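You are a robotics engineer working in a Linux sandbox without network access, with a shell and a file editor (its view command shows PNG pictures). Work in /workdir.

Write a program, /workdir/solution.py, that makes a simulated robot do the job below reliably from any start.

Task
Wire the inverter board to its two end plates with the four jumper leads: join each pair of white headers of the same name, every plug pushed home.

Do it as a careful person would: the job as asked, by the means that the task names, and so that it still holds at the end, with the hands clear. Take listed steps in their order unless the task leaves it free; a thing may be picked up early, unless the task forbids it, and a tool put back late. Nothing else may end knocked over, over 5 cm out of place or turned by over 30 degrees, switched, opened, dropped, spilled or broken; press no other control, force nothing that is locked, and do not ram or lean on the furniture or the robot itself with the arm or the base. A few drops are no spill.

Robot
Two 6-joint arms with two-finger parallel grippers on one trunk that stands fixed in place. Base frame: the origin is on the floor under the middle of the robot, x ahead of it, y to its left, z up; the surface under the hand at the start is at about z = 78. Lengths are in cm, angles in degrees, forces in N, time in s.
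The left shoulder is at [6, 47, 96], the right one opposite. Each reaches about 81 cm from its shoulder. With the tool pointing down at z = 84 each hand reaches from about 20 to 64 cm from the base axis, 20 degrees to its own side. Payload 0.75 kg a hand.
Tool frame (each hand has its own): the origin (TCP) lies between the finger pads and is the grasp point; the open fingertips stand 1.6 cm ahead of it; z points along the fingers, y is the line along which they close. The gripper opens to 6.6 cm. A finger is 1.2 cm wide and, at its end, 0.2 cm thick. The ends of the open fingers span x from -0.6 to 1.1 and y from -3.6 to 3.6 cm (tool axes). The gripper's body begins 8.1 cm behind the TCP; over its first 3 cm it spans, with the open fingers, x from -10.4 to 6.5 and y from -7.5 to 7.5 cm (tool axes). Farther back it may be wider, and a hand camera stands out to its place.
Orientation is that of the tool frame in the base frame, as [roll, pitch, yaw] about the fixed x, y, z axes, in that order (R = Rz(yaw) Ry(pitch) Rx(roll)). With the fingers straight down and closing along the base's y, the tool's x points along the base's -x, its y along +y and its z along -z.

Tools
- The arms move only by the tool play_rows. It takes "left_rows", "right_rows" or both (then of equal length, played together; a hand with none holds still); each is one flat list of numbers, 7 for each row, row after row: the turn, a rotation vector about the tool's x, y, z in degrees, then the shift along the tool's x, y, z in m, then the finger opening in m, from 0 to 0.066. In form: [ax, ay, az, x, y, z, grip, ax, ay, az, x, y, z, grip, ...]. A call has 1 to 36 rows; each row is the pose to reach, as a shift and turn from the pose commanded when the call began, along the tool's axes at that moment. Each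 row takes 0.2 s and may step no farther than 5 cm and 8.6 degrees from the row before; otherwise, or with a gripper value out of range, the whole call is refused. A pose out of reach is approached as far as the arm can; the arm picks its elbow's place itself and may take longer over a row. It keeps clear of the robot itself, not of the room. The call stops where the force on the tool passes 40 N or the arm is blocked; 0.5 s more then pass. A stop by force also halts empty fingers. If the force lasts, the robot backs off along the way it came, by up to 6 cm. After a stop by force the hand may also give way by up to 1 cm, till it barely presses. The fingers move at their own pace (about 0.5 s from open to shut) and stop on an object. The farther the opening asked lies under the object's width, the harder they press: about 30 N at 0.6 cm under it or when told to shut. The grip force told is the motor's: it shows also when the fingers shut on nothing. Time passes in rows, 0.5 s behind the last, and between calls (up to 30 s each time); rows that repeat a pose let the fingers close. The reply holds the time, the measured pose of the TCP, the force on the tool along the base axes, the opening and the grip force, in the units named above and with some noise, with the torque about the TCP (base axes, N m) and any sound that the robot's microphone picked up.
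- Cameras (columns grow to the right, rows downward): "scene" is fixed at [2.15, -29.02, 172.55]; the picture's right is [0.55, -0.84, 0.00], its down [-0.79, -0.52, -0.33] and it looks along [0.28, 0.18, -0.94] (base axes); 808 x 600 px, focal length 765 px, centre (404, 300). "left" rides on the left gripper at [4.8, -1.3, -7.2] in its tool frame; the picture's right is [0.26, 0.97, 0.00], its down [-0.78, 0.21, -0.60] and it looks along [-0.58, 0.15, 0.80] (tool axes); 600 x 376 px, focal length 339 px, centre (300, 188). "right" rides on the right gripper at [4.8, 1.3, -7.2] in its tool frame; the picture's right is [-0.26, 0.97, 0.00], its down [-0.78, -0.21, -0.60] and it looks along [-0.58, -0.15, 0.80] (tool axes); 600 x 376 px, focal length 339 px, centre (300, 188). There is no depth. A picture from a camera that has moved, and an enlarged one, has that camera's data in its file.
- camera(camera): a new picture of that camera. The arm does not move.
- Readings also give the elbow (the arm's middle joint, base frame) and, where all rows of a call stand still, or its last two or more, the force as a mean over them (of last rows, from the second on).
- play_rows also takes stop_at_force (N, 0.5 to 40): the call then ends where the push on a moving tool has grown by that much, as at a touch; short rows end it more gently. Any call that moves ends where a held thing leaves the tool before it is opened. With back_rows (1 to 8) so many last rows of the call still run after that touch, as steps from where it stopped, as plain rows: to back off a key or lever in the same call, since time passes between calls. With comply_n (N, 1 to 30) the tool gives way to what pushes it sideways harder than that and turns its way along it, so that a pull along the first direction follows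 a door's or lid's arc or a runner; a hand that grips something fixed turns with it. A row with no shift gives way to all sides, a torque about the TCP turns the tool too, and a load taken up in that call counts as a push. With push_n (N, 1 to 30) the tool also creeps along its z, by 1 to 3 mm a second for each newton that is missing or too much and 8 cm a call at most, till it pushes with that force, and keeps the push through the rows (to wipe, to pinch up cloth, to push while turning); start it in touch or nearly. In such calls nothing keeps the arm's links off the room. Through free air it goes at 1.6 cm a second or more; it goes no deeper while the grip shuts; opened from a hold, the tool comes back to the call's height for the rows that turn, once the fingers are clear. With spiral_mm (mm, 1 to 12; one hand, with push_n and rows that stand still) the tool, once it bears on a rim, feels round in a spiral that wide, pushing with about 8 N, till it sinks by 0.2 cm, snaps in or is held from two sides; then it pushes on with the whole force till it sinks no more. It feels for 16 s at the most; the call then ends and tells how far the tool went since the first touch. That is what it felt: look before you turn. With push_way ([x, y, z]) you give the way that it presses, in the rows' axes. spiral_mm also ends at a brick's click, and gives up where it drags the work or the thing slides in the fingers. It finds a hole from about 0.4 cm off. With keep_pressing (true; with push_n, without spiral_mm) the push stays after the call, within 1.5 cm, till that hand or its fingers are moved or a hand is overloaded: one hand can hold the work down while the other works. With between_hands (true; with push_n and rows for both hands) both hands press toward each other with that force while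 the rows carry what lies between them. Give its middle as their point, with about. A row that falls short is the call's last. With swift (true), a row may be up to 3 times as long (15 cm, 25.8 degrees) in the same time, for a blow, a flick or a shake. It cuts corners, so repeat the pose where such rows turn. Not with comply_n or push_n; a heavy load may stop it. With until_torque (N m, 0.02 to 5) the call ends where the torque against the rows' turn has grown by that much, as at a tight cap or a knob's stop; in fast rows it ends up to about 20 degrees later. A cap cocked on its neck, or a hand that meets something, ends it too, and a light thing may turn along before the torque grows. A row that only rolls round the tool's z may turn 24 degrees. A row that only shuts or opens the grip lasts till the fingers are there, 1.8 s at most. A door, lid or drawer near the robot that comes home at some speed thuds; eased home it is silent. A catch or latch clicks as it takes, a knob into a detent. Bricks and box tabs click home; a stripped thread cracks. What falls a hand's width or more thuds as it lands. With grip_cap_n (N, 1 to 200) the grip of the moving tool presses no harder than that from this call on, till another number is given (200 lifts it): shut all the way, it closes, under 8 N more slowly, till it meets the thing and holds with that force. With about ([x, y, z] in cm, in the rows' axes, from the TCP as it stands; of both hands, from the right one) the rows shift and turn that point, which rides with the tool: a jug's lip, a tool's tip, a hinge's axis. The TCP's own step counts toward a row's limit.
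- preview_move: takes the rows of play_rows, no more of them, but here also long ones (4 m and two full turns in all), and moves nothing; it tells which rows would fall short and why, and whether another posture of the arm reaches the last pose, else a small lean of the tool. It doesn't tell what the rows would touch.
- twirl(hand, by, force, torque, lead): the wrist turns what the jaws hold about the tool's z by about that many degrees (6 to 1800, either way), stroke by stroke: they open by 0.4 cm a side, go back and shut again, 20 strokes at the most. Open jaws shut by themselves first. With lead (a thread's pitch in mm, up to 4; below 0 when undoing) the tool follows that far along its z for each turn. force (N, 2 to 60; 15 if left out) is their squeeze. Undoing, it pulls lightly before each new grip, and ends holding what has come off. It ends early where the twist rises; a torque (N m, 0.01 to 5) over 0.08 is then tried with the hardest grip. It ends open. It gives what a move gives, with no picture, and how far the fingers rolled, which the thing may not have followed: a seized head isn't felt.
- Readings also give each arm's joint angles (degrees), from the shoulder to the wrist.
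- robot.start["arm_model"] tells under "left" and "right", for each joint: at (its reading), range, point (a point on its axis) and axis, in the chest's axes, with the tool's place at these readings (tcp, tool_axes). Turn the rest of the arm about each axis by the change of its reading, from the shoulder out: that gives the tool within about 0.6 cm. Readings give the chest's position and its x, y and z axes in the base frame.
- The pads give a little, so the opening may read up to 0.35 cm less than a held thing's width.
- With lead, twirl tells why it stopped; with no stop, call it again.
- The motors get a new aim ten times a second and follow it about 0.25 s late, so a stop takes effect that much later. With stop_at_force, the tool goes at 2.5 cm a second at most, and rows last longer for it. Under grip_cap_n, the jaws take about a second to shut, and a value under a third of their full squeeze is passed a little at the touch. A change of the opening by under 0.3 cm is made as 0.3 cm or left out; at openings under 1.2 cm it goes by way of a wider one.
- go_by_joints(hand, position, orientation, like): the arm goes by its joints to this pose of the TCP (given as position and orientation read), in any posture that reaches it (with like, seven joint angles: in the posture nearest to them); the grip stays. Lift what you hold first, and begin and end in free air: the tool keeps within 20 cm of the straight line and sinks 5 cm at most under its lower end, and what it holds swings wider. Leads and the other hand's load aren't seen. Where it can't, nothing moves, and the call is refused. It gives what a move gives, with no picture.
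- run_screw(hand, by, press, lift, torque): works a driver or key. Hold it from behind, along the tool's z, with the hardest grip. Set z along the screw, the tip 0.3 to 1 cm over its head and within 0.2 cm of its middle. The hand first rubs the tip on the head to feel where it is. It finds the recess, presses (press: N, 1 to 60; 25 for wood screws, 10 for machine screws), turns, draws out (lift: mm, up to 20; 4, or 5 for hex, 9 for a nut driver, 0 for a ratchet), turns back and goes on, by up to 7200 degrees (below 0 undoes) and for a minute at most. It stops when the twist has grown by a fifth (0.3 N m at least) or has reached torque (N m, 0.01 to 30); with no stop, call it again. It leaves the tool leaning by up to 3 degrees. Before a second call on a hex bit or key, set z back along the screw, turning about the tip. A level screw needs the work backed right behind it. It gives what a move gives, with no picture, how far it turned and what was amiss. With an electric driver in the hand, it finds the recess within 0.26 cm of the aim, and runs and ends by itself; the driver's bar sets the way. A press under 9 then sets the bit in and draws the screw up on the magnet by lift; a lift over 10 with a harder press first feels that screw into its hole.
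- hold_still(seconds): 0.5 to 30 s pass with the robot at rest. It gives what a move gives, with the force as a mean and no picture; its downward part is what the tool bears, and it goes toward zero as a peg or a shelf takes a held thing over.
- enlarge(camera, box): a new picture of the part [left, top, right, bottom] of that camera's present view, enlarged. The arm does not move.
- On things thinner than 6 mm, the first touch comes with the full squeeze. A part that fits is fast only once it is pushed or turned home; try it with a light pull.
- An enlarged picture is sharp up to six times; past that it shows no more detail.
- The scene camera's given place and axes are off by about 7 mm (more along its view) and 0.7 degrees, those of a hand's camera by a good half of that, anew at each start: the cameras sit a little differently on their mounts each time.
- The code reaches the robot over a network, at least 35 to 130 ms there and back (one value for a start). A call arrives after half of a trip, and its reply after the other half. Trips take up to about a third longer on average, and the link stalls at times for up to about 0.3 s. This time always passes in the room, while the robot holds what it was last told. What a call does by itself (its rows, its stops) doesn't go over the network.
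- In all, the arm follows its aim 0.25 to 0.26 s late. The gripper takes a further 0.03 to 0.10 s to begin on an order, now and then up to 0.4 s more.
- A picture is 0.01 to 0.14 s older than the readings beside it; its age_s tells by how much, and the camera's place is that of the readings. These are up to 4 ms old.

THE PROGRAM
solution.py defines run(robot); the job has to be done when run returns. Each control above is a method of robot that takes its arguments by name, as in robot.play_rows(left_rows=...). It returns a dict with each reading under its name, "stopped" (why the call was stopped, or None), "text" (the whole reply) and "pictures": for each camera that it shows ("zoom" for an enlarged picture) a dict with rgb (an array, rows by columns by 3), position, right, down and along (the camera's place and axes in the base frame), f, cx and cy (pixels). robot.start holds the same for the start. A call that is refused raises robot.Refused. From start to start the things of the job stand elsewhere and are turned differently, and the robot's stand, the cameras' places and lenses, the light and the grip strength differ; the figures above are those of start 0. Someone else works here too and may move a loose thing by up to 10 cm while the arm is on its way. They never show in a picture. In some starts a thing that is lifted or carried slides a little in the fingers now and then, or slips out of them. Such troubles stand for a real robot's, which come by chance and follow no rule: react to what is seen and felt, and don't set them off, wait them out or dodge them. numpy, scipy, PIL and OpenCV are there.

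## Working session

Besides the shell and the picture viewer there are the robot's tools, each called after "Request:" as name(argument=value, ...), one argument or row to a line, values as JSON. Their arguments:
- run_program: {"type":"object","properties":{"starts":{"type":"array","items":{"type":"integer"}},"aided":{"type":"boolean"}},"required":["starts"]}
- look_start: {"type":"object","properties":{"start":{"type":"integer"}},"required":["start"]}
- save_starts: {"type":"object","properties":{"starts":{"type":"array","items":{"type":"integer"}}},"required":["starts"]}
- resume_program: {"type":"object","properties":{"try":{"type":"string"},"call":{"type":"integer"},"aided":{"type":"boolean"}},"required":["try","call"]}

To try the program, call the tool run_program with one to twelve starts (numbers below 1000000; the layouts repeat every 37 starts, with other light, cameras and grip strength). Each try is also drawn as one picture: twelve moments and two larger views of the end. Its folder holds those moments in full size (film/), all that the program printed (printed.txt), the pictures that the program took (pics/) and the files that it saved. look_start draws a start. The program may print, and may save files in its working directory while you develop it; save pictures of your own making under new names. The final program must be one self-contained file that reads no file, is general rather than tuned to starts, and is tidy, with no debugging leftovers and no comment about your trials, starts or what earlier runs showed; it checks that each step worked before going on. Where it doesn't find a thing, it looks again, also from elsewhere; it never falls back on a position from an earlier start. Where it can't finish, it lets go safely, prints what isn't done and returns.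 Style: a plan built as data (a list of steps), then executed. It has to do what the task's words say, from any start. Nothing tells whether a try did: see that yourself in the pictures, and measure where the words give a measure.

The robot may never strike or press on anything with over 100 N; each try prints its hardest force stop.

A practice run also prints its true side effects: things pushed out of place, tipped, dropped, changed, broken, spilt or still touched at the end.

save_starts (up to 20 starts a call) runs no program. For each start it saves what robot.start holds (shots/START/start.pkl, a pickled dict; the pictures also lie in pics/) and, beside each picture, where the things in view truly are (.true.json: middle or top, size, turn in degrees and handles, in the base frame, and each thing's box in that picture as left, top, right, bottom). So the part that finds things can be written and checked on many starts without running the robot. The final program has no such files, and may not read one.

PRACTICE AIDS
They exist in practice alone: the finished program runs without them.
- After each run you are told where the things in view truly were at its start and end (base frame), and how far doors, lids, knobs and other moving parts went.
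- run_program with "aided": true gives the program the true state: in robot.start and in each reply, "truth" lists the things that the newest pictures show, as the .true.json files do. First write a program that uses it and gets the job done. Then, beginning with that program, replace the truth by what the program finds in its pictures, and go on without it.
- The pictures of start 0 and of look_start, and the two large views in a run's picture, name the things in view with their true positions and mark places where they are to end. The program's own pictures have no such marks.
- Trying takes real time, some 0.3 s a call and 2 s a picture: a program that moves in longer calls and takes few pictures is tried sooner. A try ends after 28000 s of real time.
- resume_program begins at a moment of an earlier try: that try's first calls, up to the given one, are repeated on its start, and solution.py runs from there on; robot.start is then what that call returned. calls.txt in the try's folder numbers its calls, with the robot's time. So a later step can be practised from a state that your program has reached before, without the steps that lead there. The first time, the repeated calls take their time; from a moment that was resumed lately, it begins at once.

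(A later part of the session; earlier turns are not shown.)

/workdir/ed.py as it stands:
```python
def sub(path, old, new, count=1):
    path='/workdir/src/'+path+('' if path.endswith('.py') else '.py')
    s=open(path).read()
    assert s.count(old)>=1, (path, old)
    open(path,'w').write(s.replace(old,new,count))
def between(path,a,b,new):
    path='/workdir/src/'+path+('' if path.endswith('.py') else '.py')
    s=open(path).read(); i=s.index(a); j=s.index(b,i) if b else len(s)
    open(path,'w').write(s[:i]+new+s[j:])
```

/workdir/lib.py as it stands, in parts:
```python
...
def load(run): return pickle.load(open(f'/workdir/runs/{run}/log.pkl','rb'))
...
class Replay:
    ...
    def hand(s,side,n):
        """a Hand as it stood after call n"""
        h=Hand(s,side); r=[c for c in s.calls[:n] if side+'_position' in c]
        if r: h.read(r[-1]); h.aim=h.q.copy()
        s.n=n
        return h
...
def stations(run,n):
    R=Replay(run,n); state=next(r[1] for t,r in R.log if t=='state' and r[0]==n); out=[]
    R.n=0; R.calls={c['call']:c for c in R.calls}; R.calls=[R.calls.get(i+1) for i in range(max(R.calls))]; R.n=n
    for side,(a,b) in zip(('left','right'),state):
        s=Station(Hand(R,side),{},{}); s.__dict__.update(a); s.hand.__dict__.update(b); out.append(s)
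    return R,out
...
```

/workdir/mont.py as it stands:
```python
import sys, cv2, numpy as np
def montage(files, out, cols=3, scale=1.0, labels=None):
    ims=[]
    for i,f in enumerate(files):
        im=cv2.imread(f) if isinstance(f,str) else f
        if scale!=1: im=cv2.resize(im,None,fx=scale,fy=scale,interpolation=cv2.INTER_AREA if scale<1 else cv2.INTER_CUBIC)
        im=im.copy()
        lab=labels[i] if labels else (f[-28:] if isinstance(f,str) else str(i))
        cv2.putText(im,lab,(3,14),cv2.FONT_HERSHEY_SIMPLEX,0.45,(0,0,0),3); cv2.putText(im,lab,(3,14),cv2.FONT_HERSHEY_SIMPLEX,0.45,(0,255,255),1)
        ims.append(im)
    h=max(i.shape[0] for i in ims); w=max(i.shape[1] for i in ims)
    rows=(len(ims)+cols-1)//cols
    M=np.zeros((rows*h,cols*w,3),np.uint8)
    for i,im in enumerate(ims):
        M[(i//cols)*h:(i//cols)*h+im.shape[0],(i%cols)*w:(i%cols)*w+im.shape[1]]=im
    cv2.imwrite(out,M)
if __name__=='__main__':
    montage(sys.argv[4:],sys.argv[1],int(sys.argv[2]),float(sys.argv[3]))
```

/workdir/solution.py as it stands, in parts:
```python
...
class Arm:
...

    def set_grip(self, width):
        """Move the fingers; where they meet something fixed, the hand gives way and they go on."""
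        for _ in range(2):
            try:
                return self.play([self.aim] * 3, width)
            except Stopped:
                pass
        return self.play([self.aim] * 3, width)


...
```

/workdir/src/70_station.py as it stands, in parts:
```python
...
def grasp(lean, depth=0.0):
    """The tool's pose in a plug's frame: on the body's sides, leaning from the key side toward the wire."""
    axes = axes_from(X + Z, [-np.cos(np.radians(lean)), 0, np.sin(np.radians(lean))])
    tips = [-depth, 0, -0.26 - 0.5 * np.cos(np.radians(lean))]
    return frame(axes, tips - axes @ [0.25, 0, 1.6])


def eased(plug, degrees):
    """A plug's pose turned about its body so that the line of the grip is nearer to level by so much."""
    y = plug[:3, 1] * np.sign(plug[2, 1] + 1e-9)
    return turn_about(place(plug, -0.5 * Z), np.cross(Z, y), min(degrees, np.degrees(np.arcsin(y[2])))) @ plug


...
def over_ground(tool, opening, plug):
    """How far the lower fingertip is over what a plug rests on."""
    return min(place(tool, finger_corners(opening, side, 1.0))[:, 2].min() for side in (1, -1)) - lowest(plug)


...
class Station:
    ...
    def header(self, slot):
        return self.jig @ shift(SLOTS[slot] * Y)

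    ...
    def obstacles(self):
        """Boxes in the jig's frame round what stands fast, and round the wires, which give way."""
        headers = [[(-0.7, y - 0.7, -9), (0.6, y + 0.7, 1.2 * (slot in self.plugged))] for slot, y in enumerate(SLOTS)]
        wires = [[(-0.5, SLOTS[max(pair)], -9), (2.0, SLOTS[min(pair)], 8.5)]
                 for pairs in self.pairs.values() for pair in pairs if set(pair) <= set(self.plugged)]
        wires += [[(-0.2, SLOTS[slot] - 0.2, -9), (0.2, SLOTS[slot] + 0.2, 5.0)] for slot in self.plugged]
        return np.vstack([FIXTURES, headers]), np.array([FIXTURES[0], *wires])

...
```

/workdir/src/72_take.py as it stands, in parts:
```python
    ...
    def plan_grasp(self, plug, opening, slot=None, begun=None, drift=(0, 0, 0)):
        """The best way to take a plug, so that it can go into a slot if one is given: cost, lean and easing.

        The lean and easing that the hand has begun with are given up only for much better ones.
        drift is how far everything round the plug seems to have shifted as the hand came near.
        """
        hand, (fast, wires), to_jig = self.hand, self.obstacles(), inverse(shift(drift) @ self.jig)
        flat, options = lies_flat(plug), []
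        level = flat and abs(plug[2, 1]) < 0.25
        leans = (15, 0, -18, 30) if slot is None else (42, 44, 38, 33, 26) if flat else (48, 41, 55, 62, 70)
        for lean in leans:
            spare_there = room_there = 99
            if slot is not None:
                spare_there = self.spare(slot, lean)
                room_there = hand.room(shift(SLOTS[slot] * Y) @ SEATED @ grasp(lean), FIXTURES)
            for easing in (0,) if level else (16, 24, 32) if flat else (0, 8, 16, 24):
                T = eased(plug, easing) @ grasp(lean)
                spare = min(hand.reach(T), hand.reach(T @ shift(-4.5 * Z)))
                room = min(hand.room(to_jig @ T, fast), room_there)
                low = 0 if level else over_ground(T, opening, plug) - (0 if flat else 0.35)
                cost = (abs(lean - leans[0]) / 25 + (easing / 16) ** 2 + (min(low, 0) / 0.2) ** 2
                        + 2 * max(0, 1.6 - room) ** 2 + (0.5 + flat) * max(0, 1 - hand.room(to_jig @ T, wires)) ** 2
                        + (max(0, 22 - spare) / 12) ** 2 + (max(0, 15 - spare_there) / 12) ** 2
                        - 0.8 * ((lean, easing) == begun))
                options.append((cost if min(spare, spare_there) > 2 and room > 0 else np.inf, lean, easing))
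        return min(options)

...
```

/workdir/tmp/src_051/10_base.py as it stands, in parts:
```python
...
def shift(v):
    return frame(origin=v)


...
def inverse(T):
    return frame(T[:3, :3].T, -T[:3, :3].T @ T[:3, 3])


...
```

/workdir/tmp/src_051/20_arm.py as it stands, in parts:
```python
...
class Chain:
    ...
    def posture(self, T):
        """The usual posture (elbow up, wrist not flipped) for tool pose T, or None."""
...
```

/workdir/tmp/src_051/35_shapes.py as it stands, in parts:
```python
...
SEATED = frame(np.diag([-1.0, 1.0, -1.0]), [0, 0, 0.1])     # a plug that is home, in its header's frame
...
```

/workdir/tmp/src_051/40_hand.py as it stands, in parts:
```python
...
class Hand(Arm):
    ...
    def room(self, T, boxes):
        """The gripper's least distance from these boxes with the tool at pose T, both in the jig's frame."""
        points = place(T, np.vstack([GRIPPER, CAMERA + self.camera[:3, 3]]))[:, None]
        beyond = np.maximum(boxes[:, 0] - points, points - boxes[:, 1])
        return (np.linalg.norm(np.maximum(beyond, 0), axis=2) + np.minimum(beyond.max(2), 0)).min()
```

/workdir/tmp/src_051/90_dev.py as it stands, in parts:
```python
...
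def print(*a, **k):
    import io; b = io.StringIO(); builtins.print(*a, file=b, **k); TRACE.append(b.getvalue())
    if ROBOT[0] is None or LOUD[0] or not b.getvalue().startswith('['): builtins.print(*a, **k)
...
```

View /workdir/tmp/m.png

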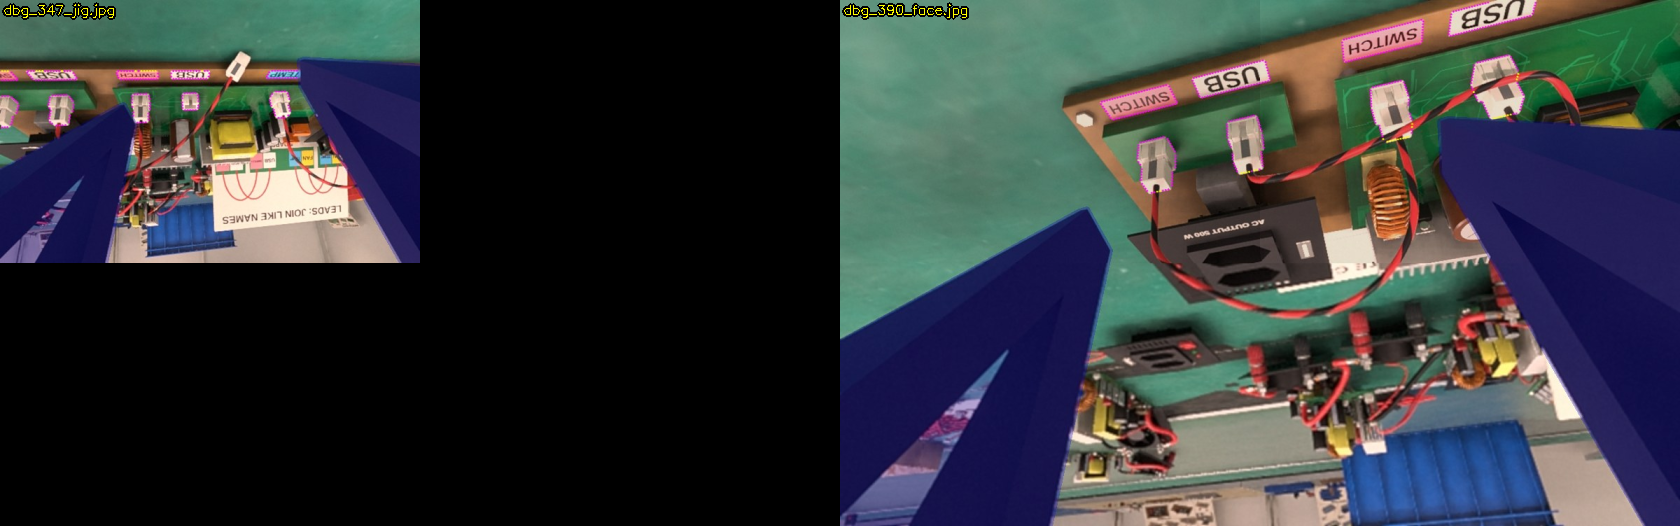

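```bash
cd /workdir && cat > tmp/a1.py <<'E'
from lib import *
R,(L,S)=stations('052_start47',359)
h=S.hand; plug=S.origin[1]; fast,wires=S.obstacles(); to=inverse(S.jig)
f=lambda a:None if a is None else np.round(np.degrees(a))
for lean in 33,41,48,55,62,70:
  for e in 0,8,16:
    T=eased(plug,e)@grasp(lean)
    print(lean,e,f(h.chain.posture(T)),f(h.chain.posture(T@shift(-4.5*Z))),'->',f(h.chain.posture(S.header(4)@SEATED@grasp(lean))),'room',round(h.room(to@T,fast),2),round(h.room(to@T,wires),2),round(over_ground(T,2.1,plug),2))
E
PYTHONPATH=.:$PYTHONPATH python3 tmp/a1.py
cat > tmp/a2.py <<'E'
from lib import *
import os
for d in sorted(glob.glob('runs/04[6]_*')+glob.glob('runs/05[12]_*')):
    if not os.path.exists(d+'/log.pkl'): continue
    log=load(os.path.basename(d)); st=[r for t,r in log if t=='state']
    out=[]
    for k in 0,1:
        q0=None; last=None
        for n,s in st:
            if not s: continue
            a,b=s[k]
            if a['held'] is not None:
                if q0 is None: q0=(n,b['q'],len(a['plugged']))
                last=b['q']
            elif q0 is not None:
                d4=np.degrees(last-q0[1]); tw=d4[3]+d4[5]
                if abs(tw)>190: out.append((q0[0],'LR'[k],q0[2],int(tw),np.round(np.degrees(q0[1][3:])).tolist()))
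                q0=None
    print(os.path.basename(d),out)
E
PYTHONPATH=.:$PYTHONPATH python3 tmp/a2.py
```

```text
33 0 [  60.   25.  128. -138.   26. -152.] [  63.   16.  135. -131.   25. -157.] -> [ 68.  31. 116. -87.  51. 139.] room 1.27 1.27 0.6
33 8 None [  65.   16.  129. -100.   23.  170.] -> [ 68.  31. 116. -87.  51. 139.] room 1.73 1.73 0.73
33 16 [ 63.  25. 119. -83.  24. 148.] [ 67.  17. 124. -74.  27. 141.] -> [ 68.  31. 116. -87.  51. 139.] room 2.18 2.18 0.88
41 0 [  55.   23.  127. -157.   16. -138.] [  56.   14.  134. -149.   13. -144.] -> [ 66.  28. 114. -77.  45. 127.] room 1.52 1.52 0.62
41 8 [  57.   23.  122. -104.   11.  169.] [ 59.  14. 128. -85.  11. 149.] -> [ 66.  28. 114. -77.  45. 127.] room 2.0 2.0 0.75
41 16 [ 59.  23. 117. -61.  17. 123.] [ 61.  15. 122. -51.  20. 114.] -> [ 66.  28. 114. -77.  45. 127.] room 2.47 2.47 0.9
48 0 [  51.   22.  125.  162.    9. -100.] [ 51.  13. 131. 150.   7. -89.] -> [ 63.  26. 112. -66.  41. 115.] room 1.7 0.49 0.63
48 8 [ 54.  22. 120. -38.   3.  99.] [ 54.  13. 125. -18.   7.  80.] -> [ 63.  26. 112. -66.  41. 115.] room 2.17 1.45 0.76
48 16 [ 56.  23. 115. -27.  15.  87.] [ 57.  15. 119. -22.  20.  82.] -> [ 63.  26. 112. -66.  41. 115.] room 2.43 2.54 0.91
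55 0 [ 47.  23. 122. 103.  12. -45.] [ 46.  14. 128.  85.  12. -27.] -> [ 61.  25. 109. -52.  39. 101.] room 1.43 -0.33 0.64
55 8 [ 50.  23. 118.  35.  10.  23.] [ 49.  14. 122.  26.  14.  32.] -> [ 61.  25. 109. -52.  39. 101.] room 1.84 0.98 0.78
55 16 [ 52.  24. 112.   2.  19.  56.] [ 52.  16. 115.   2.  24.  56.] -> [ 61.  25. 109. -52.  39. 101.] room 2.04 1.96 0.93
62 0 [ 44.  24. 119.  78.  20. -22.] [ 42.  16. 123.  68.  22. -14.] -> [ 58.  25. 106. -39.  40.  86.] room 1.06 0.28 0.65
62 8 [ 47.  24. 114.  42.  20.  14.] [ 45.  16. 117.  36.  24.  19.] -> [ 58.  25. 106. -39.  40.  86.] room 1.44 0.52 0.79
62 16 [ 49.  25. 109.  17.  27.  39.] [ 48.  18. 111.  15.  32.  41.] -> [ 58.  25. 106. -39.  40.  86.] room 1.63 1.44 0.94
70 0 [ 41.  27. 114.  66.  30. -13.] [ 37.  19. 117.  59.  34.  -8.] -> [ 55.  26. 102. -24.  43.  71.] room 0.57 0.18 0.63
70 8 [ 43.  27. 109.  44.  31.  10.] [ 41.  20. 112.  39.  36.  14.] -> [ 55.  26. 102. -24.  43.  71.] room 1.0 0.29 0.77
70 16 [ 46.  28. 104.  26.  36.  29.] [ 44.  21. 105.  24.  42.  31.] -> [ 55.  26. 102. -24.  43.  71.] room 1.16 0.27 0.92
046_start31 []
046_start37 []
046_start39 []
046_start41 []
046_start43 []
046_start45 []
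046_start47 []
046_start49 []
051_start38 []
051_start40 []
051_start42 []
051_start44 [(224, 'L', 3, 327, [-140.0, 25.0, -139.0])]
051_start46 []
051_start48 []
051_start51 []
051_start53 []
051_start55 []
051_start57 []
051_start59 []
051_start61 []
052_start31 []
052_start46 []
052_start47 [(357, 'R', 7, 345, [-162.0, 15.0, -133.0])]
052_start48 []
052_start53 []
052_start61 []
```

```bash
cd /workdir && cat > tmp/e.py <<'E'
from ed import *
sub('20_arm','''    def set_grip(self, width):''','''    def winds(self, A, B):
        """Whether the wrist has to roll the long way round between two tool poses."""
        a, b = self.chain.posture(A), self.chain.posture(B)
        return a is not None and b is not None and abs(np.degrees(b - a)[[3, 5]].sum()) > 220

    def set_grip(self, width):''')
sub('72_take','''                cost = (abs(lean''','''                twists = slot is not None and not flat and hand.winds(T, self.header(slot) @ SEATED @ grasp(lean))
                cost = (abs(lean''')
sub('72_take','''                        - 0.8 * ((lean''','''                        + 2 * twists - 0.8 * ((lean''')
E
PYTHONPATH=. python3 tmp/e.py && sed -n 1,32p src/72_take.py && ./build.sh && tail -3 solution.py
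```

```text
    # ---- taking a plug

    def plan_grasp(self, plug, opening, slot=None, begun=None, drift=(0, 0, 0)):
        """The best way to take a plug, so that it can go into a slot if one is given: cost, lean and easing.

        The lean and easing that the hand has begun with are given up only for much better ones.
        drift is how far everything round the plug seems to have shifted as the hand came near.
        """
        hand, (fast, wires), to_jig = self.hand, self.obstacles(), inverse(shift(drift) @ self.jig)
        flat, options = lies_flat(plug), []
        level = flat and abs(plug[2, 1]) < 0.25
        leans = (15, 0, -18, 30) if slot is None else (42, 44, 38, 33, 26) if flat else (48, 41, 55, 62, 70)
        for lean in leans:
            spare_there = room_there = 99
            if slot is not None:
                spare_there = self.spare(slot, lean)
                room_there = hand.room(shift(SLOTS[slot] * Y) @ SEATED @ grasp(lean), FIXTURES)
            for easing in (0,) if level else (16, 24, 32) if flat else (0, 8, 16, 24):
                T = eased(plug, easing) @ grasp(lean)
                spare = min(hand.reach(T), hand.reach(T @ shift(-4.5 * Z)))
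                room = min(hand.room(to_jig @ T, fast), room_there)
                low = 0 if level else over_ground(T, opening, plug) - (0 if flat else 0.35)
                twists = slot is not None and not flat and hand.winds(T, self.header(slot) @ SEATED @ grasp(lean))
                cost = (abs(lean - leans[0]) / 25 + (easing / 16) ** 2 + (min(low, 0) / 0.2) ** 2
                        + 2 * max(0, 1.6 - room) ** 2 + (0.5 + flat) * max(0, 1 - hand.room(to_jig @ T, wires)) ** 2
                        + (max(0, 22 - spare) / 12) ** 2 + (max(0, 15 - spare_there) / 12) ** 2
                        + 2 * twists - 0.8 * ((lean, easing) == begun))
                options.append((cost if min(spare, spare_there) > 2 and room > 0 else np.inf, lean, easing))
        return min(options)

    def fit_plug(self, plug, shape, reach, neighbours=()):
        print(pre,f'{f.score:.2f}',show(T),*[np.round(x,2) for x in a[4:]])
    else: print(pre,*[np.round(x,2) if isinstance(x,(float,list)) and not (isinstance(x,list) and (not x or not np.isscalar(x[0]) or isinstance(x[0],str))) else x for x in a])
run = dev(run)
```

Request:
run_program(
  starts=[98,84,81,105,70,72,74,76,78,80,82,86],
)

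```text
start 98: the program ran to its end; ended at 643 s after 570 calls; force stops 0; side effects: none; picture: runs/055_start98/film.png
truly, at the start (base frame, cm): jumper lead middle [31.0, 8.9, 78.2]; white jumper plug middle [37.5, 16.9, 78.4], turned 151.0 degrees; white jumper plug middle [22.4, 3.1, 78.4], turned -66.0 degrees; jumper lead middle [29.2, -28.0, 78.2]; white jumper plug middle [26.2, -17.9, 78.4], turned -164.0 degrees; white jumper plug middle [32.1, -38.0, 78.4], turned 16.0 degrees; jumper lead middle [32.5, 3.0, 78.3]; white jumper plug middle [31.1, 13.3, 78.4], turned -165.0 degrees; white jumper plug middle [32.1, -7.4, 78.4], turned -7.0 degrees; jumper lead middle [34.9, -23.4, 78.2]; white jumper plug middle [33.6, -13.0, 78.4], turned -173.0 degrees; white jumper plug middle [36.3, -33.8, 78.4], turned 7.0 degrees; wiring chart middle [53.1, 1.5, 84.2], turned -90.0 degrees; terminal knob middle [57.7, 8.5, 79.1], turned -90.0 degrees; terminal knob middle [57.7, 3.7, 79.1], turned -90.0 degrees; ink pad middle [59.0, 18.8, 78.8], turned -90.0 degrees
truly, at the end (base frame, cm): jumper lead middle [39.6, 4.9, 85.6]; white jumper plug middle [38.8, 10.0, 80.7], turned -90.0 degrees; white jumper plug middle [38.8, 0.0, 80.7], turned -89.0 degrees; jumper lead middle [39.4, -20.9, 85.6]; white jumper plug middle [38.8, -16.0, 80.7], turned -90.0 degrees; white jumper plug middle [38.8, -26.0, 80.7], turned -88.0 degrees; jumper lead middle [39.4, 0.9, 85.6]; white jumper plug middle [38.8, 6.0, 80.7], turned -90.0 degrees; white jumper plug middle [38.8, -4.0, 80.7], turned -90.0 degrees; jumper lead middle [39.2, -16.9, 85.6]; white jumper plug middle [38.8, -12.0, 80.7], turned -89.0 degrees; white jumper plug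 middle [38.8, -22.0, 80.7], turned -89.0 degrees; ink pad middle [59.0, 18.8, 78.8], turned -90.0 degrees; wiring chart middle [53.1, 1.5, 84.2], turned -90.0 degrees; red rocker switch of the inverter in work middle [61.8, -33.3, 79.8], turned to -11.0 degrees (shut -11.0, open 11.0)
truly, parts that move: red rocker switch of the inverter in work turns from -11 (shut) to 11 (open) degrees: -11 at the start, -11 to -11 on the way, -11 at the end
first_end ('left', 1): the plug is not in the fingers

start 84: the program ran to its end; ended at 495 s after 444 calls; force stops 0; side effects: none; picture: runs/055_start84/film.png
truly, at the start (base frame, cm): jumper lead middle [27.1, 5.5, 78.2]; white jumper plug middle [27.4, 16.0, 78.4], turned 178.0 degrees; white jumper plug middle [26.8, -5.0, 78.4], turned -2.0 degrees; jumper lead middle [29.4, -23.2, 78.2]; white jumper plug middle [29.9, -12.7, 78.4], turned 177.0 degrees; white jumper plug middle [28.8, -33.7, 78.4], turned -3.0 degrees; jumper lead middle [33.9, 6.9, 78.2]; white jumper plug middle [35.4, 17.2, 78.4], turned 171.0 degrees; white jumper plug middle [32.3, -3.5, 78.4], turned -9.0 degrees; jumper lead middle [35.4, -26.0, 78.2]; white jumper plug middle [33.5, -15.7, 78.4], turned -170.0 degrees; white jumper plug middle [37.3, -36.3, 78.4], turned 10.0 degrees; wiring chart middle [53.1, 1.5, 84.2], turned -90.0 degrees; route card middle [53.8, -18.0, 78.1], turned -87.0 degrees; ink pad middle [59.0, 18.8, 78.8], turned -90.0 degrees; terminal knob middle [58.5, -7.6, 79.1], turned -90.0 degrees
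truly, at the end (base frame, cm): jumper lead middle [39.5, 4.9, 85.5]; white jumper plug middle [38.8, 10.0, 80.7], turned -90.0 degrees; white jumper plug middle [38.8, 0.0, 80.7], turned -90.0 degrees; jumper lead middle [39.6, -20.9, 85.5]; white jumper plug middle [38.8, -16.0, 80.7], turned -90.0 degrees; white jumper plug middle [38.8, -26.0, 80.7], turned -90.0 degrees; jumper lead middle [39.4, 0.9, 85.6]; white jumper plug middle [38.8, 6.0, 80.7], turned -89.0 degrees; white jumper plug middle [38.8, -4.0, 80.7], turned -90.0 degrees; jumper lead middle [39.4, -16.9, 85.6]; white jumper plug middle [38.8, -12.0, 80.7], turned -90.0 degrees; white jumper plug middle [38.8, -22.0, 80.7], turned -90.0 degrees; ink pad middle [59.0, 18.8, 78.8], turned -90.0 degrees; wiring chart middle [53.1, 1.5, 84.2], turned -90.0 degrees; red rocker switch of the inverter in work middle [61.8, -33.3, 79.8], turned to -11.0 degrees (shut -11.0, open 11.0); outlet plate of the inverter in work middle [63.8, -36.5, 79.1], turned 90.0 degrees
truly, parts that move: red rocker switch of the inverter in work turns from -11 (shut) to 11 (open) degrees: -11 at the start, -11 to -11 on the way, -11 at the end

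start 81: the program ran to its end; ended at 613 s after 540 calls; force stops 1, the hardest at 40 N; side effects: none; picture: runs/055_start81/film.png
truly, at the start (base frame, cm): jumper lead middle [27.4, 21.4, 78.2]; white jumper plug middle [29.2, 31.8, 78.4], turned 170.0 degrees; white jumper plug middle [25.6, 11.1, 78.4], turned -10.0 degrees; jumper lead middle [30.0, -12.4, 78.2]; white jumper plug middle [28.6, -2.0, 78.4], turned -173.0 degrees; white jumper plug middle [31.3, -22.8, 78.4], turned 7.0 degrees; jumper lead middle [32.6, 21.2, 78.2]; white jumper plug middle [32.4, 31.7, 78.4], turned -179.0 degrees; white jumper plug middle [32.8, 10.7, 78.4], turned 1.0 degrees; jumper lead middle [34.3, -10.9, 78.2]; white jumper plug middle [31.9, -0.7, 78.4], turned -167.0 degrees; white jumper plug middle [36.7, -21.2, 78.4], turned 13.0 degrees; wiring chart middle [53.1, 16.5, 84.2], turned -90.0 degrees; ink pad middle [59.0, 33.8, 78.8], turned -90.0 degrees; terminal knob middle [57.8, 23.5, 79.1], turned -90.0 degrees; fan plate of the leaning inverter of the left stac middle [61.4, 21.1, 79.8], turned -90.0 degrees
truly, at the end (base frame, cm): jumper lead middle [39.6, 19.9, 85.5]; white jumper plug middle [38.8, 25.0, 80.7], turned -90.0 degrees; white jumper plug middle [38.8, 15.0, 80.7], turned -91.0 degrees; jumper lead middle [39.8, -5.9, 85.5]; white jumper plug middle [38.8, -1.0, 80.7], turned -90.0 degrees; white jumper plug middle [38.8, -11.0, 80.7], turned -90.0 degrees; jumper lead middle [39.4, 15.9, 85.6]; white jumper plug middle [38.8, 21.0, 80.7], turned -91.0 degrees; white jumper plug middle [38.8, 11.0, 80.7], turned -91.0 degrees; jumper lead middle [39.6, -2.0, 85.6]; white jumper plug middle [38.8,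 3.0, 80.7], turned -91.0 degrees; white jumper plug middle [38.8, -7.0, 80.7], turned -90.0 degrees; ink pad middle [59.0, 33.8, 78.8], turned -90.0 degrees; wiring chart middle [53.1, 16.5, 84.2], turned -90.0 degrees; terminal knob middle [57.8, 23.5, 79.1], turned -90.0 degrees; red rocker switch of the inverter in work middle [61.8, -18.3, 79.8], turned to -11.0 degrees (shut -11.0, open 11.0)
truly, parts that move: red rocker switch of the inverter in work turns from -11 (shut) to 11 (open) degrees: -11 at the start, -11 to -11 on the way, -11 at the end

start 105: the program ran to its end; ended at 505 s after 458 calls; force stops 0; side effects: none; picture: runs/055_start105/film.png
truly, at the start (base frame, cm): jumper lead middle [34.6, 19.6, 78.2]; white jumper plug middle [34.7, 30.1, 78.4], turned 178.0 degrees; white jumper plug middle [34.7, 9.1, 78.4], turned 1.0 degrees; jumper lead middle [32.4, -12.2, 78.2]; white jumper plug middle [31.0, -1.8, 78.4], turned -173.0 degrees; white jumper plug middle [33.7, -22.6, 78.4], turned 7.0 degrees; jumper lead middle [34.1, 13.3, 78.4]; white jumper plug middle [36.6, 23.5, 78.4], turned 166.0 degrees; white jumper plug middle [31.8, 3.1, 78.4], turned -12.0 degrees; jumper lead middle [37.5, -12.1, 78.2]; white jumper plug middle [35.2, -1.9, 78.4], turned -167.0 degrees; white jumper plug middle [39.8, -22.3, 78.4], turned 13.0 degrees; wiring chart middle [58.1, 11.5, 84.2], turned -90.0 degrees; terminal knob middle [62.7, 18.5, 79.1], turned -90.0 degrees; ink pad middle [64.0, 28.8, 78.8], turned -90.0 degrees; fan plate of the leaning inverter of the left stac middle [66.4, 16.1, 79.8], turned -90.0 degrees
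truly, at the end (base frame, cm): jumper lead middle [44.4, 14.3, 84.9]; white jumper plug middle [43.8, 20.0, 80.7], turned -90.0 degrees; white jumper plug middle [43.8, 10.0, 80.7], turned -90.0 degrees; jumper lead middle [44.6, -11.0, 85.5]; white jumper plug middle [43.8, -6.0, 80.7], turned -90.0 degrees; white jumper plug middle [43.8, -16.0, 80.7], turned -90.0 degrees; jumper lead middle [44.6, 11.0, 85.5]; white jumper plug middle [43.8, 16.0, 80.7], turned -90.0 degrees; white jumper plug middle [43.8, 6.0, 80.7], turned -90.0 degrees; jumper lead middle [44.4, -7.0, 85.6]; white jumper plug middle [43.8, -2.0, 80.7], turned -90.0 degrees; white jumper plug middle [43.8, -12.0, 80.7], turned -90.0 degrees; ink pad middle [64.0, 28.8, 78.8], turned -90.0 degrees; red rocker switch of the inverter in work middle [66.8, -23.3, 79.8], turned to -11.0 degrees (shut -11.0, open 11.0); wiring chart middle [58.1, 11.5, 84.2], turned -90.0 degrees; outlet plate of the inverter in work middle [68.8, -26.5, 79.1], turned 90.0 degrees
truly, parts that move: red rocker switch of the inverter in work turns from -11 (shut) to 11 (open) degrees: -11 at the start, -11 to -11 on the way, -11 at the end

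start 70: the program ran to its end; ended at 564 s after 500 calls; force stops 0; side effects: none; picture: runs/055_start70/film.png
truly, at the start (base frame, cm): jumper lead middle [31.3, 17.9, 78.2]; white jumper plug middle [31.1, 28.4, 78.4], turned -179.0 degrees; white jumper plug middle [31.5, 7.4, 78.4], turned 1.0 degrees; jumper lead middle [36.3, -11.6, 78.4]; white jumper plug middle [30.5, -2.9, 78.4], turned -147.0 degrees; white jumper plug middle [42.2, -20.2, 78.4], turned 34.0 degrees; jumper lead middle [38.3, 21.0, 78.2]; white jumper plug middle [40.7, 31.2, 78.4], turned 167.0 degrees; white jumper plug middle [35.9, 10.8, 78.4], turned -13.0 degrees; jumper lead middle [35.2, -6.5, 78.2]; white jumper plug middle [35.2, 3.9, 78.4], turned -180.0 degrees; white jumper plug middle [35.5, -17.0, 78.4], turned 2.0 degrees; wiring chart middle [58.1, 16.5, 84.2], turned -90.0 degrees; ink pad middle [64.0, 33.8, 78.8], turned -90.0 degrees; terminal knob middle [62.7, 23.5, 79.1], turned -90.0 degrees; route card middle [58.8, -3.0, 78.1], turned -87.0 degrees
truly, at the end (base frame, cm): jumper lead middle [44.3, 19.9, 85.6]; white jumper plug middle [43.8, 25.0, 80.7], turned -90.0 degrees; white jumper plug middle [43.8, 15.0, 80.7], turned -91.0 degrees; jumper lead middle [44.6, -6.0, 85.5]; white jumper plug middle [43.8, -1.0, 80.7], turned -90.0 degrees; white jumper plug middle [43.8, -11.0, 80.7], turned -90.0 degrees; jumper lead middle [44.2, 15.9, 85.6]; white jumper plug middle [43.8, 21.0, 80.7], turned -90.0 degrees; white jumper plug middle [43.8, 11.0, 80.7], turned -91.0 degrees; jumper lead middle [44.5, -1.9, 85.6]; white jumper plug middle [43.8, 3.0, 80.7], turned -90.0 degrees; white jumper plug middle [43.8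, -7.0, 80.7], turned -90.0 degrees; ink pad middle [64.0, 33.8, 78.8], turned -90.0 degrees; wiring chart middle [58.1, 16.5, 84.2], turned -90.0 degrees; terminal knob middle [62.7, 23.5, 79.1], turned -90.0 degrees; red rocker switch of the inverter in work middle [66.8, -18.3, 79.8], turned to -11.0 degrees (shut -11.0, open 11.0)
truly, parts that move: red rocker switch of the inverter in work turns from -11 (shut) to 11 (open) degrees: -11 at the start, -11 to -11 on the way, -11 at the end

start 72: the program ran to its end; ended at 500 s after 448 calls; force stops 0; side effects: none; picture: runs/055_start72/film.png
truly, at the start (base frame, cm): jumper lead middle [26.6, 16.6, 78.2]; white jumper plug middle [27.4, 27.1, 78.4], turned 175.0 degrees; white jumper plug middle [25.7, 6.2, 78.4], turned -5.0 degrees; jumper lead middle [28.3, -10.6, 78.2]; white jumper plug middle [26.8, -0.2, 78.4], turned -172.0 degrees; white jumper plug middle [29.8, -20.9, 78.4], turned 8.0 degrees; jumper lead middle [31.4, 16.3, 78.2]; white jumper plug middle [33.1, 26.6, 78.4], turned 171.0 degrees; white jumper plug middle [29.6, 5.9, 78.4], turned -9.0 degrees; jumper lead middle [34.0, -13.7, 78.2]; white jumper plug middle [30.4, -3.9, 78.4], turned -159.0 degrees; white jumper plug middle [38.1, -23.4, 78.4], turned 27.0 degrees; wiring chart middle [53.1, 11.5, 84.2], turned -90.0 degrees; route card middle [53.8, -8.0, 78.1], turned -87.0 degrees; terminal knob middle [57.7, 18.5, 79.1], turned -90.0 degrees; fan plate of the leaning inverter of the left stac middle [61.4, 16.1, 79.8], turned -90.0 degrees
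truly, at the end (base frame, cm): jumper lead middle [39.6, 15.0, 85.5]; white jumper plug middle [38.8, 20.0, 80.7], turned -90.0 degrees; white jumper plug middle [38.8, 10.0, 80.7], turned -90.0 degrees; jumper lead middle [39.5, -11.0, 85.6]; white jumper plug middle [38.8, -6.0, 80.7], turned -90.0 degrees; white jumper plug middle [38.8, -16.0, 80.7], turned -90.0 degrees; jumper lead middle [39.5, 11.0, 85.6]; white jumper plug middle [38.8, 16.0, 80.7], turned -90.0 degrees; white jumper plug middle [38.8, 6.0, 80.7], turned -90.0 degrees; jumper lead middle [39.3, -6.9, 85.6]; white jumper plug middle [38.8, -2.0, 80.7], turned -90.0 degrees; white jumper plug middle [38.8, -12.0, 80.7], turned -91.0 degrees; ink pad middle [59.0, 28.8, 78.8], turned -90.0 degrees; red rocker switch of the inverter in work middle [61.8, -23.3, 79.8], turned to -11.0 degrees (shut -11.0, open 11.0); outlet plate of the inverter in work middle [63.8, -26.5, 79.1], turned 90.0 degrees; wiring chart middle [53.1, 11.5, 84.2], turned -90.0 degrees
truly, parts that move: red rocker switch of the inverter in work turns from -11 (shut) to 11 (open) degrees: -11 at the start, -11 to -11 on the way, -11 at the end

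start 74: the program ran to its end; ended at 636 s after 521 calls; force stops 0; side effects: none; picture: runs/055_start74/film.png
truly, at the start (base frame, cm): jumper lead middle [28.3, 3.2, 78.2]; white jumper plug middle [27.5, 13.7, 78.4], turned -176.0 degrees; white jumper plug middle [29.1, -7.2, 78.4], turned 4.0 degrees; jumper lead middle [31.2, -34.7, 78.2]; white jumper plug middle [28.7, -24.5, 78.4], turned -167.0 degrees; white jumper plug middle [33.6, -44.9, 78.4], turned 13.0 degrees; jumper lead middle [30.4, -0.9, 78.2]; white jumper plug middle [29.8, 9.6, 78.4], turned -177.0 degrees; white jumper plug middle [31.0, -11.4, 78.4], turned 3.0 degrees; jumper lead middle [32.4, -29.9, 78.2]; white jumper plug middle [30.0, -19.7, 78.4], turned -167.0 degrees; white jumper plug middle [34.8, -40.1, 78.4], turned 13.0 degrees; wiring chart middle [53.1, -3.5, 84.2], turned -90.0 degrees; red rocker switch of the inverter in work middle [61.8, -38.3, 79.8], turned to -11.0 degrees (shut -11.0, open 11.0); outlet plate of the inverter in work middle [63.8, -41.5, 79.1], turned 90.0 degrees; terminal knob middle [58.5, -12.6, 79.1], turned -90.0 degrees
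truly, at the end (base frame, cm): jumper lead middle [39.5, 0.0, 85.6]; white jumper plug middle [38.8, 5.0, 80.7], turned -90.0 degrees; white jumper plug middle [38.8, -5.0, 80.7], turned -90.0 degrees; jumper lead middle [39.6, -25.9, 85.5]; white jumper plug middle [38.8, -21.0, 80.7], turned -90.0 degrees; white jumper plug middle [38.8, -31.0, 80.7], turned -89.0 degrees; jumper lead middle [39.3, -4.0, 85.6]; white jumper plug middle [38.8, 1.0, 80.7], turned -90.0 degrees; white jumper plug middle [38.8, -9.0, 80.7], turned -89.0 degrees; jumper lead middle [39.4, -22.0, 85.6]; white jumper plug middle [38.8, -17.0, 80.7], turned -89.0 degrees; white jumper plug middle [38.8, -27.0, 80.7], turned -88.0 degrees; ink pad middle [59.0, 13.8, 78.8], turned -90.0 degrees; red rocker switch of the inverter in work middle [61.8, -38.3, 79.8], turned to -11.0 degrees (shut -11.0, open 11.0); wiring chart middle [53.1, -3.5, 84.2], turned -90.0 degrees; outlet plate of the inverter in work middle [63.8, -41.5, 79.1], turned 90.0 degrees
truly, parts that move: red rocker switch of the inverter in work turns from -11 (shut) to 11 (open) degrees: -11 at the start, -11 to -11 on the way, -11 at the end; fan rotor of the leaning inverter of the left stac turns from 0 (shut) to 360 (open) degrees: 0 at the start, 0 to 0 on the way, 0 at the end

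start 76: the program ran to its end; ended at 518 s after 466 calls; force stops 0; side effects: none; picture: runs/055_start76/film.png
truly, at the start (base frame, cm): jumper lead middle [31.4, 13.4, 78.2]; white jumper plug middle [30.7, 23.8, 78.4], turned -176.0 degrees; white jumper plug middle [32.1, 2.9, 78.4], turned 4.0 degrees; jumper lead middle [35.5, -17.0, 78.2]; white jumper plug middle [32.4, -7.0, 78.4], turned -163.0 degrees; white jumper plug middle [38.7, -27.0, 78.4], turned 18.0 degrees; jumper lead middle [37.2, 17.1, 78.2]; white jumper plug middle [37.9, 27.5, 78.4], turned 176.0 degrees; white jumper plug middle [36.4, 6.6, 78.4], turned -4.0 degrees; jumper lead middle [36.4, -8.6, 78.2]; white jumper plug middle [35.8, 1.9, 78.4], turned -177.0 degrees; white jumper plug middle [37.0, -19.1, 78.4], turned 4.0 degrees; wiring chart middle [58.1, 11.5, 84.2], turned -90.0 degrees; terminal knob middle [62.8, 18.4, 79.1], turned -90.0 degrees; ink pad middle [64.0, 28.8, 78.8], turned -90.0 degrees; fan plate of the leaning inverter of the left stac middle [66.4, 16.0, 79.8], turned -90.0 degrees
truly, at the end (base frame, cm): jumper lead middle [44.6, 15.0, 85.5]; white jumper plug middle [43.8, 20.0, 80.7], turned -89.0 degrees; white jumper plug middle [43.8, 10.0, 80.8], turned -90.0 degrees; jumper lead middle [44.6, -11.0, 85.5]; white jumper plug middle [43.8, -6.0, 80.7], turned -90.0 degrees; white jumper plug middle [43.8, -16.0, 80.7], turned -90.0 degrees; jumper lead middle [44.5, 11.0, 85.6]; white jumper plug middle [43.8, 16.0, 80.7], turned -90.0 degrees; white jumper plug middle [43.8, 6.0, 80.7], turned -90.0 degrees; jumper lead middle [44.4, -7.0, 85.6]; white jumper plug middle [43.8, -2.0, 80.7], turned -90.0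 degrees; white jumper plug middle [43.8, -12.0, 80.7], turned -90.0 degrees; ink pad middle [64.0, 28.8, 78.8], turned -90.0 degrees; wiring chart middle [58.1, 11.5, 84.2], turned -90.0 degrees; outlet plate of the inverter in work middle [68.8, -26.5, 79.1], turned 90.0 degrees
truly, parts that move: red rocker switch of the inverter in work turns from -11 (shut) to 11 (open) degrees: -11 at the start, -11 to -11 on the way, -11 at the end; fan rotor of the flat inverter of the left stack turns from 0 (shut) to 360 (open) degrees: 0 at the start, 0 to 0 on the way, 0 at the end

start 78: the program ran to its end; ended at 626 s after 504 calls; force stops 0; side effects: none; picture: runs/055_start78/film.png
truly, at the start (base frame, cm): jumper lead middle [42.8, -4.6, 78.2]; white jumper plug middle [44.8, 5.6, 78.4], turned 169.0 degrees; white jumper plug middle [40.7, -14.9, 78.4], turned -11.0 degrees; jumper lead middle [44.8, -27.2, 78.2]; white jumper plug middle [45.2, -16.7, 78.4], turned 178.0 degrees; white jumper plug middle [44.4, -37.6, 78.4], turned -2.0 degrees; jumper lead middle [48.2, 0.3, 78.2]; white jumper plug middle [47.9, 10.8, 78.4], turned -179.0 degrees; white jumper plug middle [48.5, -10.2, 78.4], turned 1.0 degrees; jumper lead middle [49.7, -31.1, 78.2]; white jumper plug middle [46.1, -21.2, 78.4], turned -160.0 degrees; white jumper plug middle [53.3, -40.9, 78.4], turned 20.0 degrees; wiring chart middle [68.1, -3.5, 84.2], turned -90.0 degrees; route card middle [68.8, -23.0, 78.1], turned -87.0 degrees; terminal knob middle [72.7, 3.5, 79.1], turned -90.0 degrees; ink pad middle [74.0, 13.8, 78.8], turned -90.0 degrees
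truly, at the end (base frame, cm): jumper lead middle [54.8, 0.0, 85.5]; white jumper plug middle [53.8, 5.0, 80.7], turned -90.0 degrees; white jumper plug middle [53.8, -5.0, 80.7], turned -90.0 degrees; jumper lead middle [54.5, -26.0, 85.6]; white jumper plug middle [53.8, -21.0, 80.8], turned -90.0 degrees; white jumper plug middle [53.8, -31.0, 80.7], turned -90.0 degrees; jumper lead middle [54.7, -4.0, 85.5]; white jumper plug middle [53.8, 1.0, 80.7], turned -90.0 degrees; white jumper plug middle [53.8, -9.0, 80.7], turned -89.0 degrees; jumper lead middle [54.4, -22.0, 85.6]; white jumper plug middle [53.8, -17.0, 80.7], turned -90.0 degrees; white jumper plug middle [53.8, -27.0, 80.7], turned -90.0 degrees; ink pad middle [74.0, 13.8, 78.8], turned -90.0 degrees; wiring chart middle [68.1, -3.5, 84.2], turned -90.0 degrees; outlet plate of the inverter in work middle [78.8, -41.5, 79.1], turned 90.0 degrees; terminal knob middle [72.7, 3.5, 79.1], turned -90.0 degrees
truly, parts that move: red rocker switch of the inverter in work turns from -11 (shut) to 11 (open) degrees: -11 at the start, -11 to -11 on the way, -11 at the end

start 80: the program ran to its end; ended at 544 s after 431 calls; force stops 0; side effects: none; picture: runs/055_start80/film.png
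truly, at the start (base frame, cm): jumper lead middle [38.2, 3.7, 78.2]; white jumper plug middle [38.6, 14.2, 78.4], turned 179.0 degrees; white jumper plug middle [37.7, -6.7, 78.4], turned -3.0 degrees; jumper lead middle [43.0, -26.6, 78.2]; white jumper plug middle [40.6, -16.4, 78.4], turned -167.0 degrees; white jumper plug middle [45.4, -36.8, 78.4], turned 13.0 degrees; jumper lead middle [40.4, 9.7, 78.2]; white jumper plug middle [38.4, 19.9, 78.4], turned -167.0 degrees; white jumper plug middle [42.3, -0.6, 78.4], turned 11.0 degrees; jumper lead middle [40.9, -13.1, 78.3]; white jumper plug middle [39.3, -2.7, 78.4], turned -171.0 degrees; white jumper plug middle [42.5, -23.4, 78.7], turned 9.0 degrees; route card middle [63.8, -18.0, 78.1], turned -87.0 degrees; wiring chart middle [63.1, 1.5, 84.2], turned -90.0 degrees; terminal knob middle [67.7, 8.4, 79.1], turned -90.0 degrees; terminal knob middle [68.5, -7.6, 79.1], turned -90.0 degrees
truly, at the end (base frame, cm): jumper lead middle [49.5, 1.0, 85.6]; white jumper plug middle [48.8, 6.0, 80.7], turned -90.0 degrees; white jumper plug middle [48.8, -4.0, 80.7], turned -91.0 degrees; jumper lead middle [49.5, -16.9, 85.6]; white jumper plug middle [48.8, -12.0, 80.7], turned -90.0 degrees; white jumper plug middle [48.8, -22.0, 80.7], turned -90.0 degrees; jumper lead middle [49.6, 5.0, 85.5]; white jumper plug middle [48.8, 10.0, 80.7], turned -90.0 degrees; white jumper plug middle [48.8, 0.0, 80.7], turned -90.0 degrees; jumper lead middle [49.6, -21.1, 85.5]; white jumper plug middle [48.8, -16.0, 80.7], turned -90.0 degrees; white jumper plug middle [48.8, -26.0, 80.7], turned -90.0 degrees; ink pad middle [69.0, 18.8, 78.8], turned -90.0 degrees; red rocker switch of the inverter in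 work middle [71.8, -33.3, 79.8], turned to -11.0 degrees (shut -11.0, open 11.0); wiring chart middle [63.1, 1.5, 84.2], turned -90.0 degrees; outlet plate of the inverter in work middle [73.8, -36.5, 79.1], turned 90.0 degrees
truly, parts that move: red rocker switch of the inverter in work turns from -11 (shut) to 11 (open) degrees: -11 at the start, -11 to -11 on the way, -11 at the end

start 82: the program ran to its end; ended at 514 s after 462 calls; force stops 0; side effects: none; picture: runs/055_start82/film.png
truly, at the start (base frame, cm): jumper lead middle [37.3, 13.3, 78.2]; white jumper plug middle [38.2, 23.8, 78.4], turned 175.0 degrees; white jumper plug middle [36.3, 2.9, 78.4], turned -5.0 degrees; jumper lead middle [36.8, -20.8, 78.2]; white jumper plug middle [37.8, -10.3, 78.4], turned 174.0 degrees; white jumper plug middle [35.7, -31.2, 78.4], turned -6.0 degrees; jumper lead middle [41.3, 11.9, 78.2]; white jumper plug middle [41.8, 22.4, 78.4], turned 177.0 degrees; white jumper plug middle [40.8, 1.4, 78.4], turned -3.0 degrees; jumper lead middle [43.8, -3.5, 78.2]; white jumper plug middle [44.0, 7.0, 78.4], turned 179.0 degrees; white jumper plug middle [43.6, -14.0, 78.4], turned -1.0 degrees; wiring chart middle [63.1, 6.5, 84.2], turned -90.0 degrees; route card middle [63.8, -13.0, 78.1], turned -87.0 degrees
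truly, at the end (base frame, cm): jumper lead middle [49.6, 9.9, 85.5]; white jumper plug middle [48.8, 15.0, 80.7], turned -90.0 degrees; white jumper plug middle [48.8, 5.0, 80.7], turned -90.0 degrees; jumper lead middle [49.6, -16.1, 85.5]; white jumper plug middle [48.8, -11.0, 80.7], turned -90.0 degrees; white jumper plug middle [48.8, -21.0, 80.7], turned -90.0 degrees; jumper lead middle [49.5, 6.0, 85.6]; white jumper plug middle [48.8, 11.0, 80.7], turned -90.0 degrees; white jumper plug middle [48.8, 1.0, 80.7], turned -90.0 degrees; jumper lead middle [49.5, -12.0, 85.6]; white jumper plug middle [48.8, -7.0, 80.7], turned -90.0 degrees; white jumper plug middle [48.8, -17.0, 80.7], turned -90.0 degrees; ink pad middle [69.0, 23.8, 78.8], turned -90.0 degrees; wiring chart middle [63.1, 6.5, 84.2], turned -90.0 degrees
truly, parts that move: red rocker switch of the inverter in work turns from -11 (shut) to 11 (open) degrees: -11 at the start, -11 to -11 on the way, -11 at the end; fan rotor of the leaning inverter of the left stac turns from 0 (shut) to 360 (open) degrees: 0 at the start, 0 to 0 on the way, 0 at the end; fan rotor of the flat inverter of the left stack turns from 0 (shut) to 360 (open) degrees: 0 at the start, 0 to 0 on the way, 0 at the end

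start 86: the program ran to its end; ended at 567 s after 510 calls; force stops 1, the hardest at 40 N; side effects: none; picture: runs/055_start86/film.png
truly, at the start (base frame, cm): jumper lead middle [39.0, 17.9, 78.2]; white jumper plug middle [38.1, 28.3, 78.4], turned -175.0 degrees; white jumper plug middle [39.9, 7.4, 78.4], turned 5.0 degrees; jumper lead middle [43.5, -17.8, 78.3]; white jumper plug middle [37.7, -9.1, 78.7], turned -146.0 degrees; white jumper plug middle [49.3, -26.5, 78.4], turned 34.0 degrees; jumper lead middle [42.6, 18.8, 78.2]; white jumper plug middle [41.8, 29.3, 78.4], turned -176.0 degrees; white jumper plug middle [43.4, 8.4, 78.4], turned 4.0 degrees; jumper lead middle [37.3, -9.6, 78.2]; white jumper plug middle [38.6, 0.8, 78.4], turned 173.0 degrees; white jumper plug middle [36.0, -20.0, 78.4], turned -7.0 degrees; wiring chart middle [63.1, 11.5, 84.2], turned -90.0 degrees
truly, at the end (base frame, cm): jumper lead middle [49.4, 10.9, 85.6]; white jumper plug middle [48.8, 16.0, 80.7], turned -90.0 degrees; white jumper plug middle [48.8, 6.0, 80.7], turned -90.0 degrees; jumper lead middle [49.6, -10.9, 85.5]; white jumper plug middle [48.8, -6.0, 80.7], turned -90.0 degrees; white jumper plug middle [48.8, -16.0, 80.7], turned -91.0 degrees; jumper lead middle [49.6, 14.9, 85.6]; white jumper plug middle [48.8, 20.0, 80.7], turned -90.0 degrees; white jumper plug middle [48.8, 10.0, 80.7], turned -90.0 degrees; jumper lead middle [49.4, -6.9, 85.6]; white jumper plug middle [48.8, -2.0, 80.7], turned -90.0 degrees; white jumper plug middle [48.8, -12.0, 80.7], turned -91.0 degrees; ink pad middle [69.0, 28.8, 78.8], turned -90.0 degrees; wiring chart middle [63.1, 11.5, 84.2], turned -90.0 degrees; terminal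 knob middle [67.8, 18.4, 79.1], turned -90.0 degrees; red rocker switch of the inverter in work middle [71.8, -23.3, 79.8], turned to -11.0 degrees (shut -11.0, open 11.0)
truly, parts that move: red rocker switch of the inverter in work turns from -11 (shut) to 11 (open) degrees: -11 at the start, -11 to -11 on the way, -11 at the end
```

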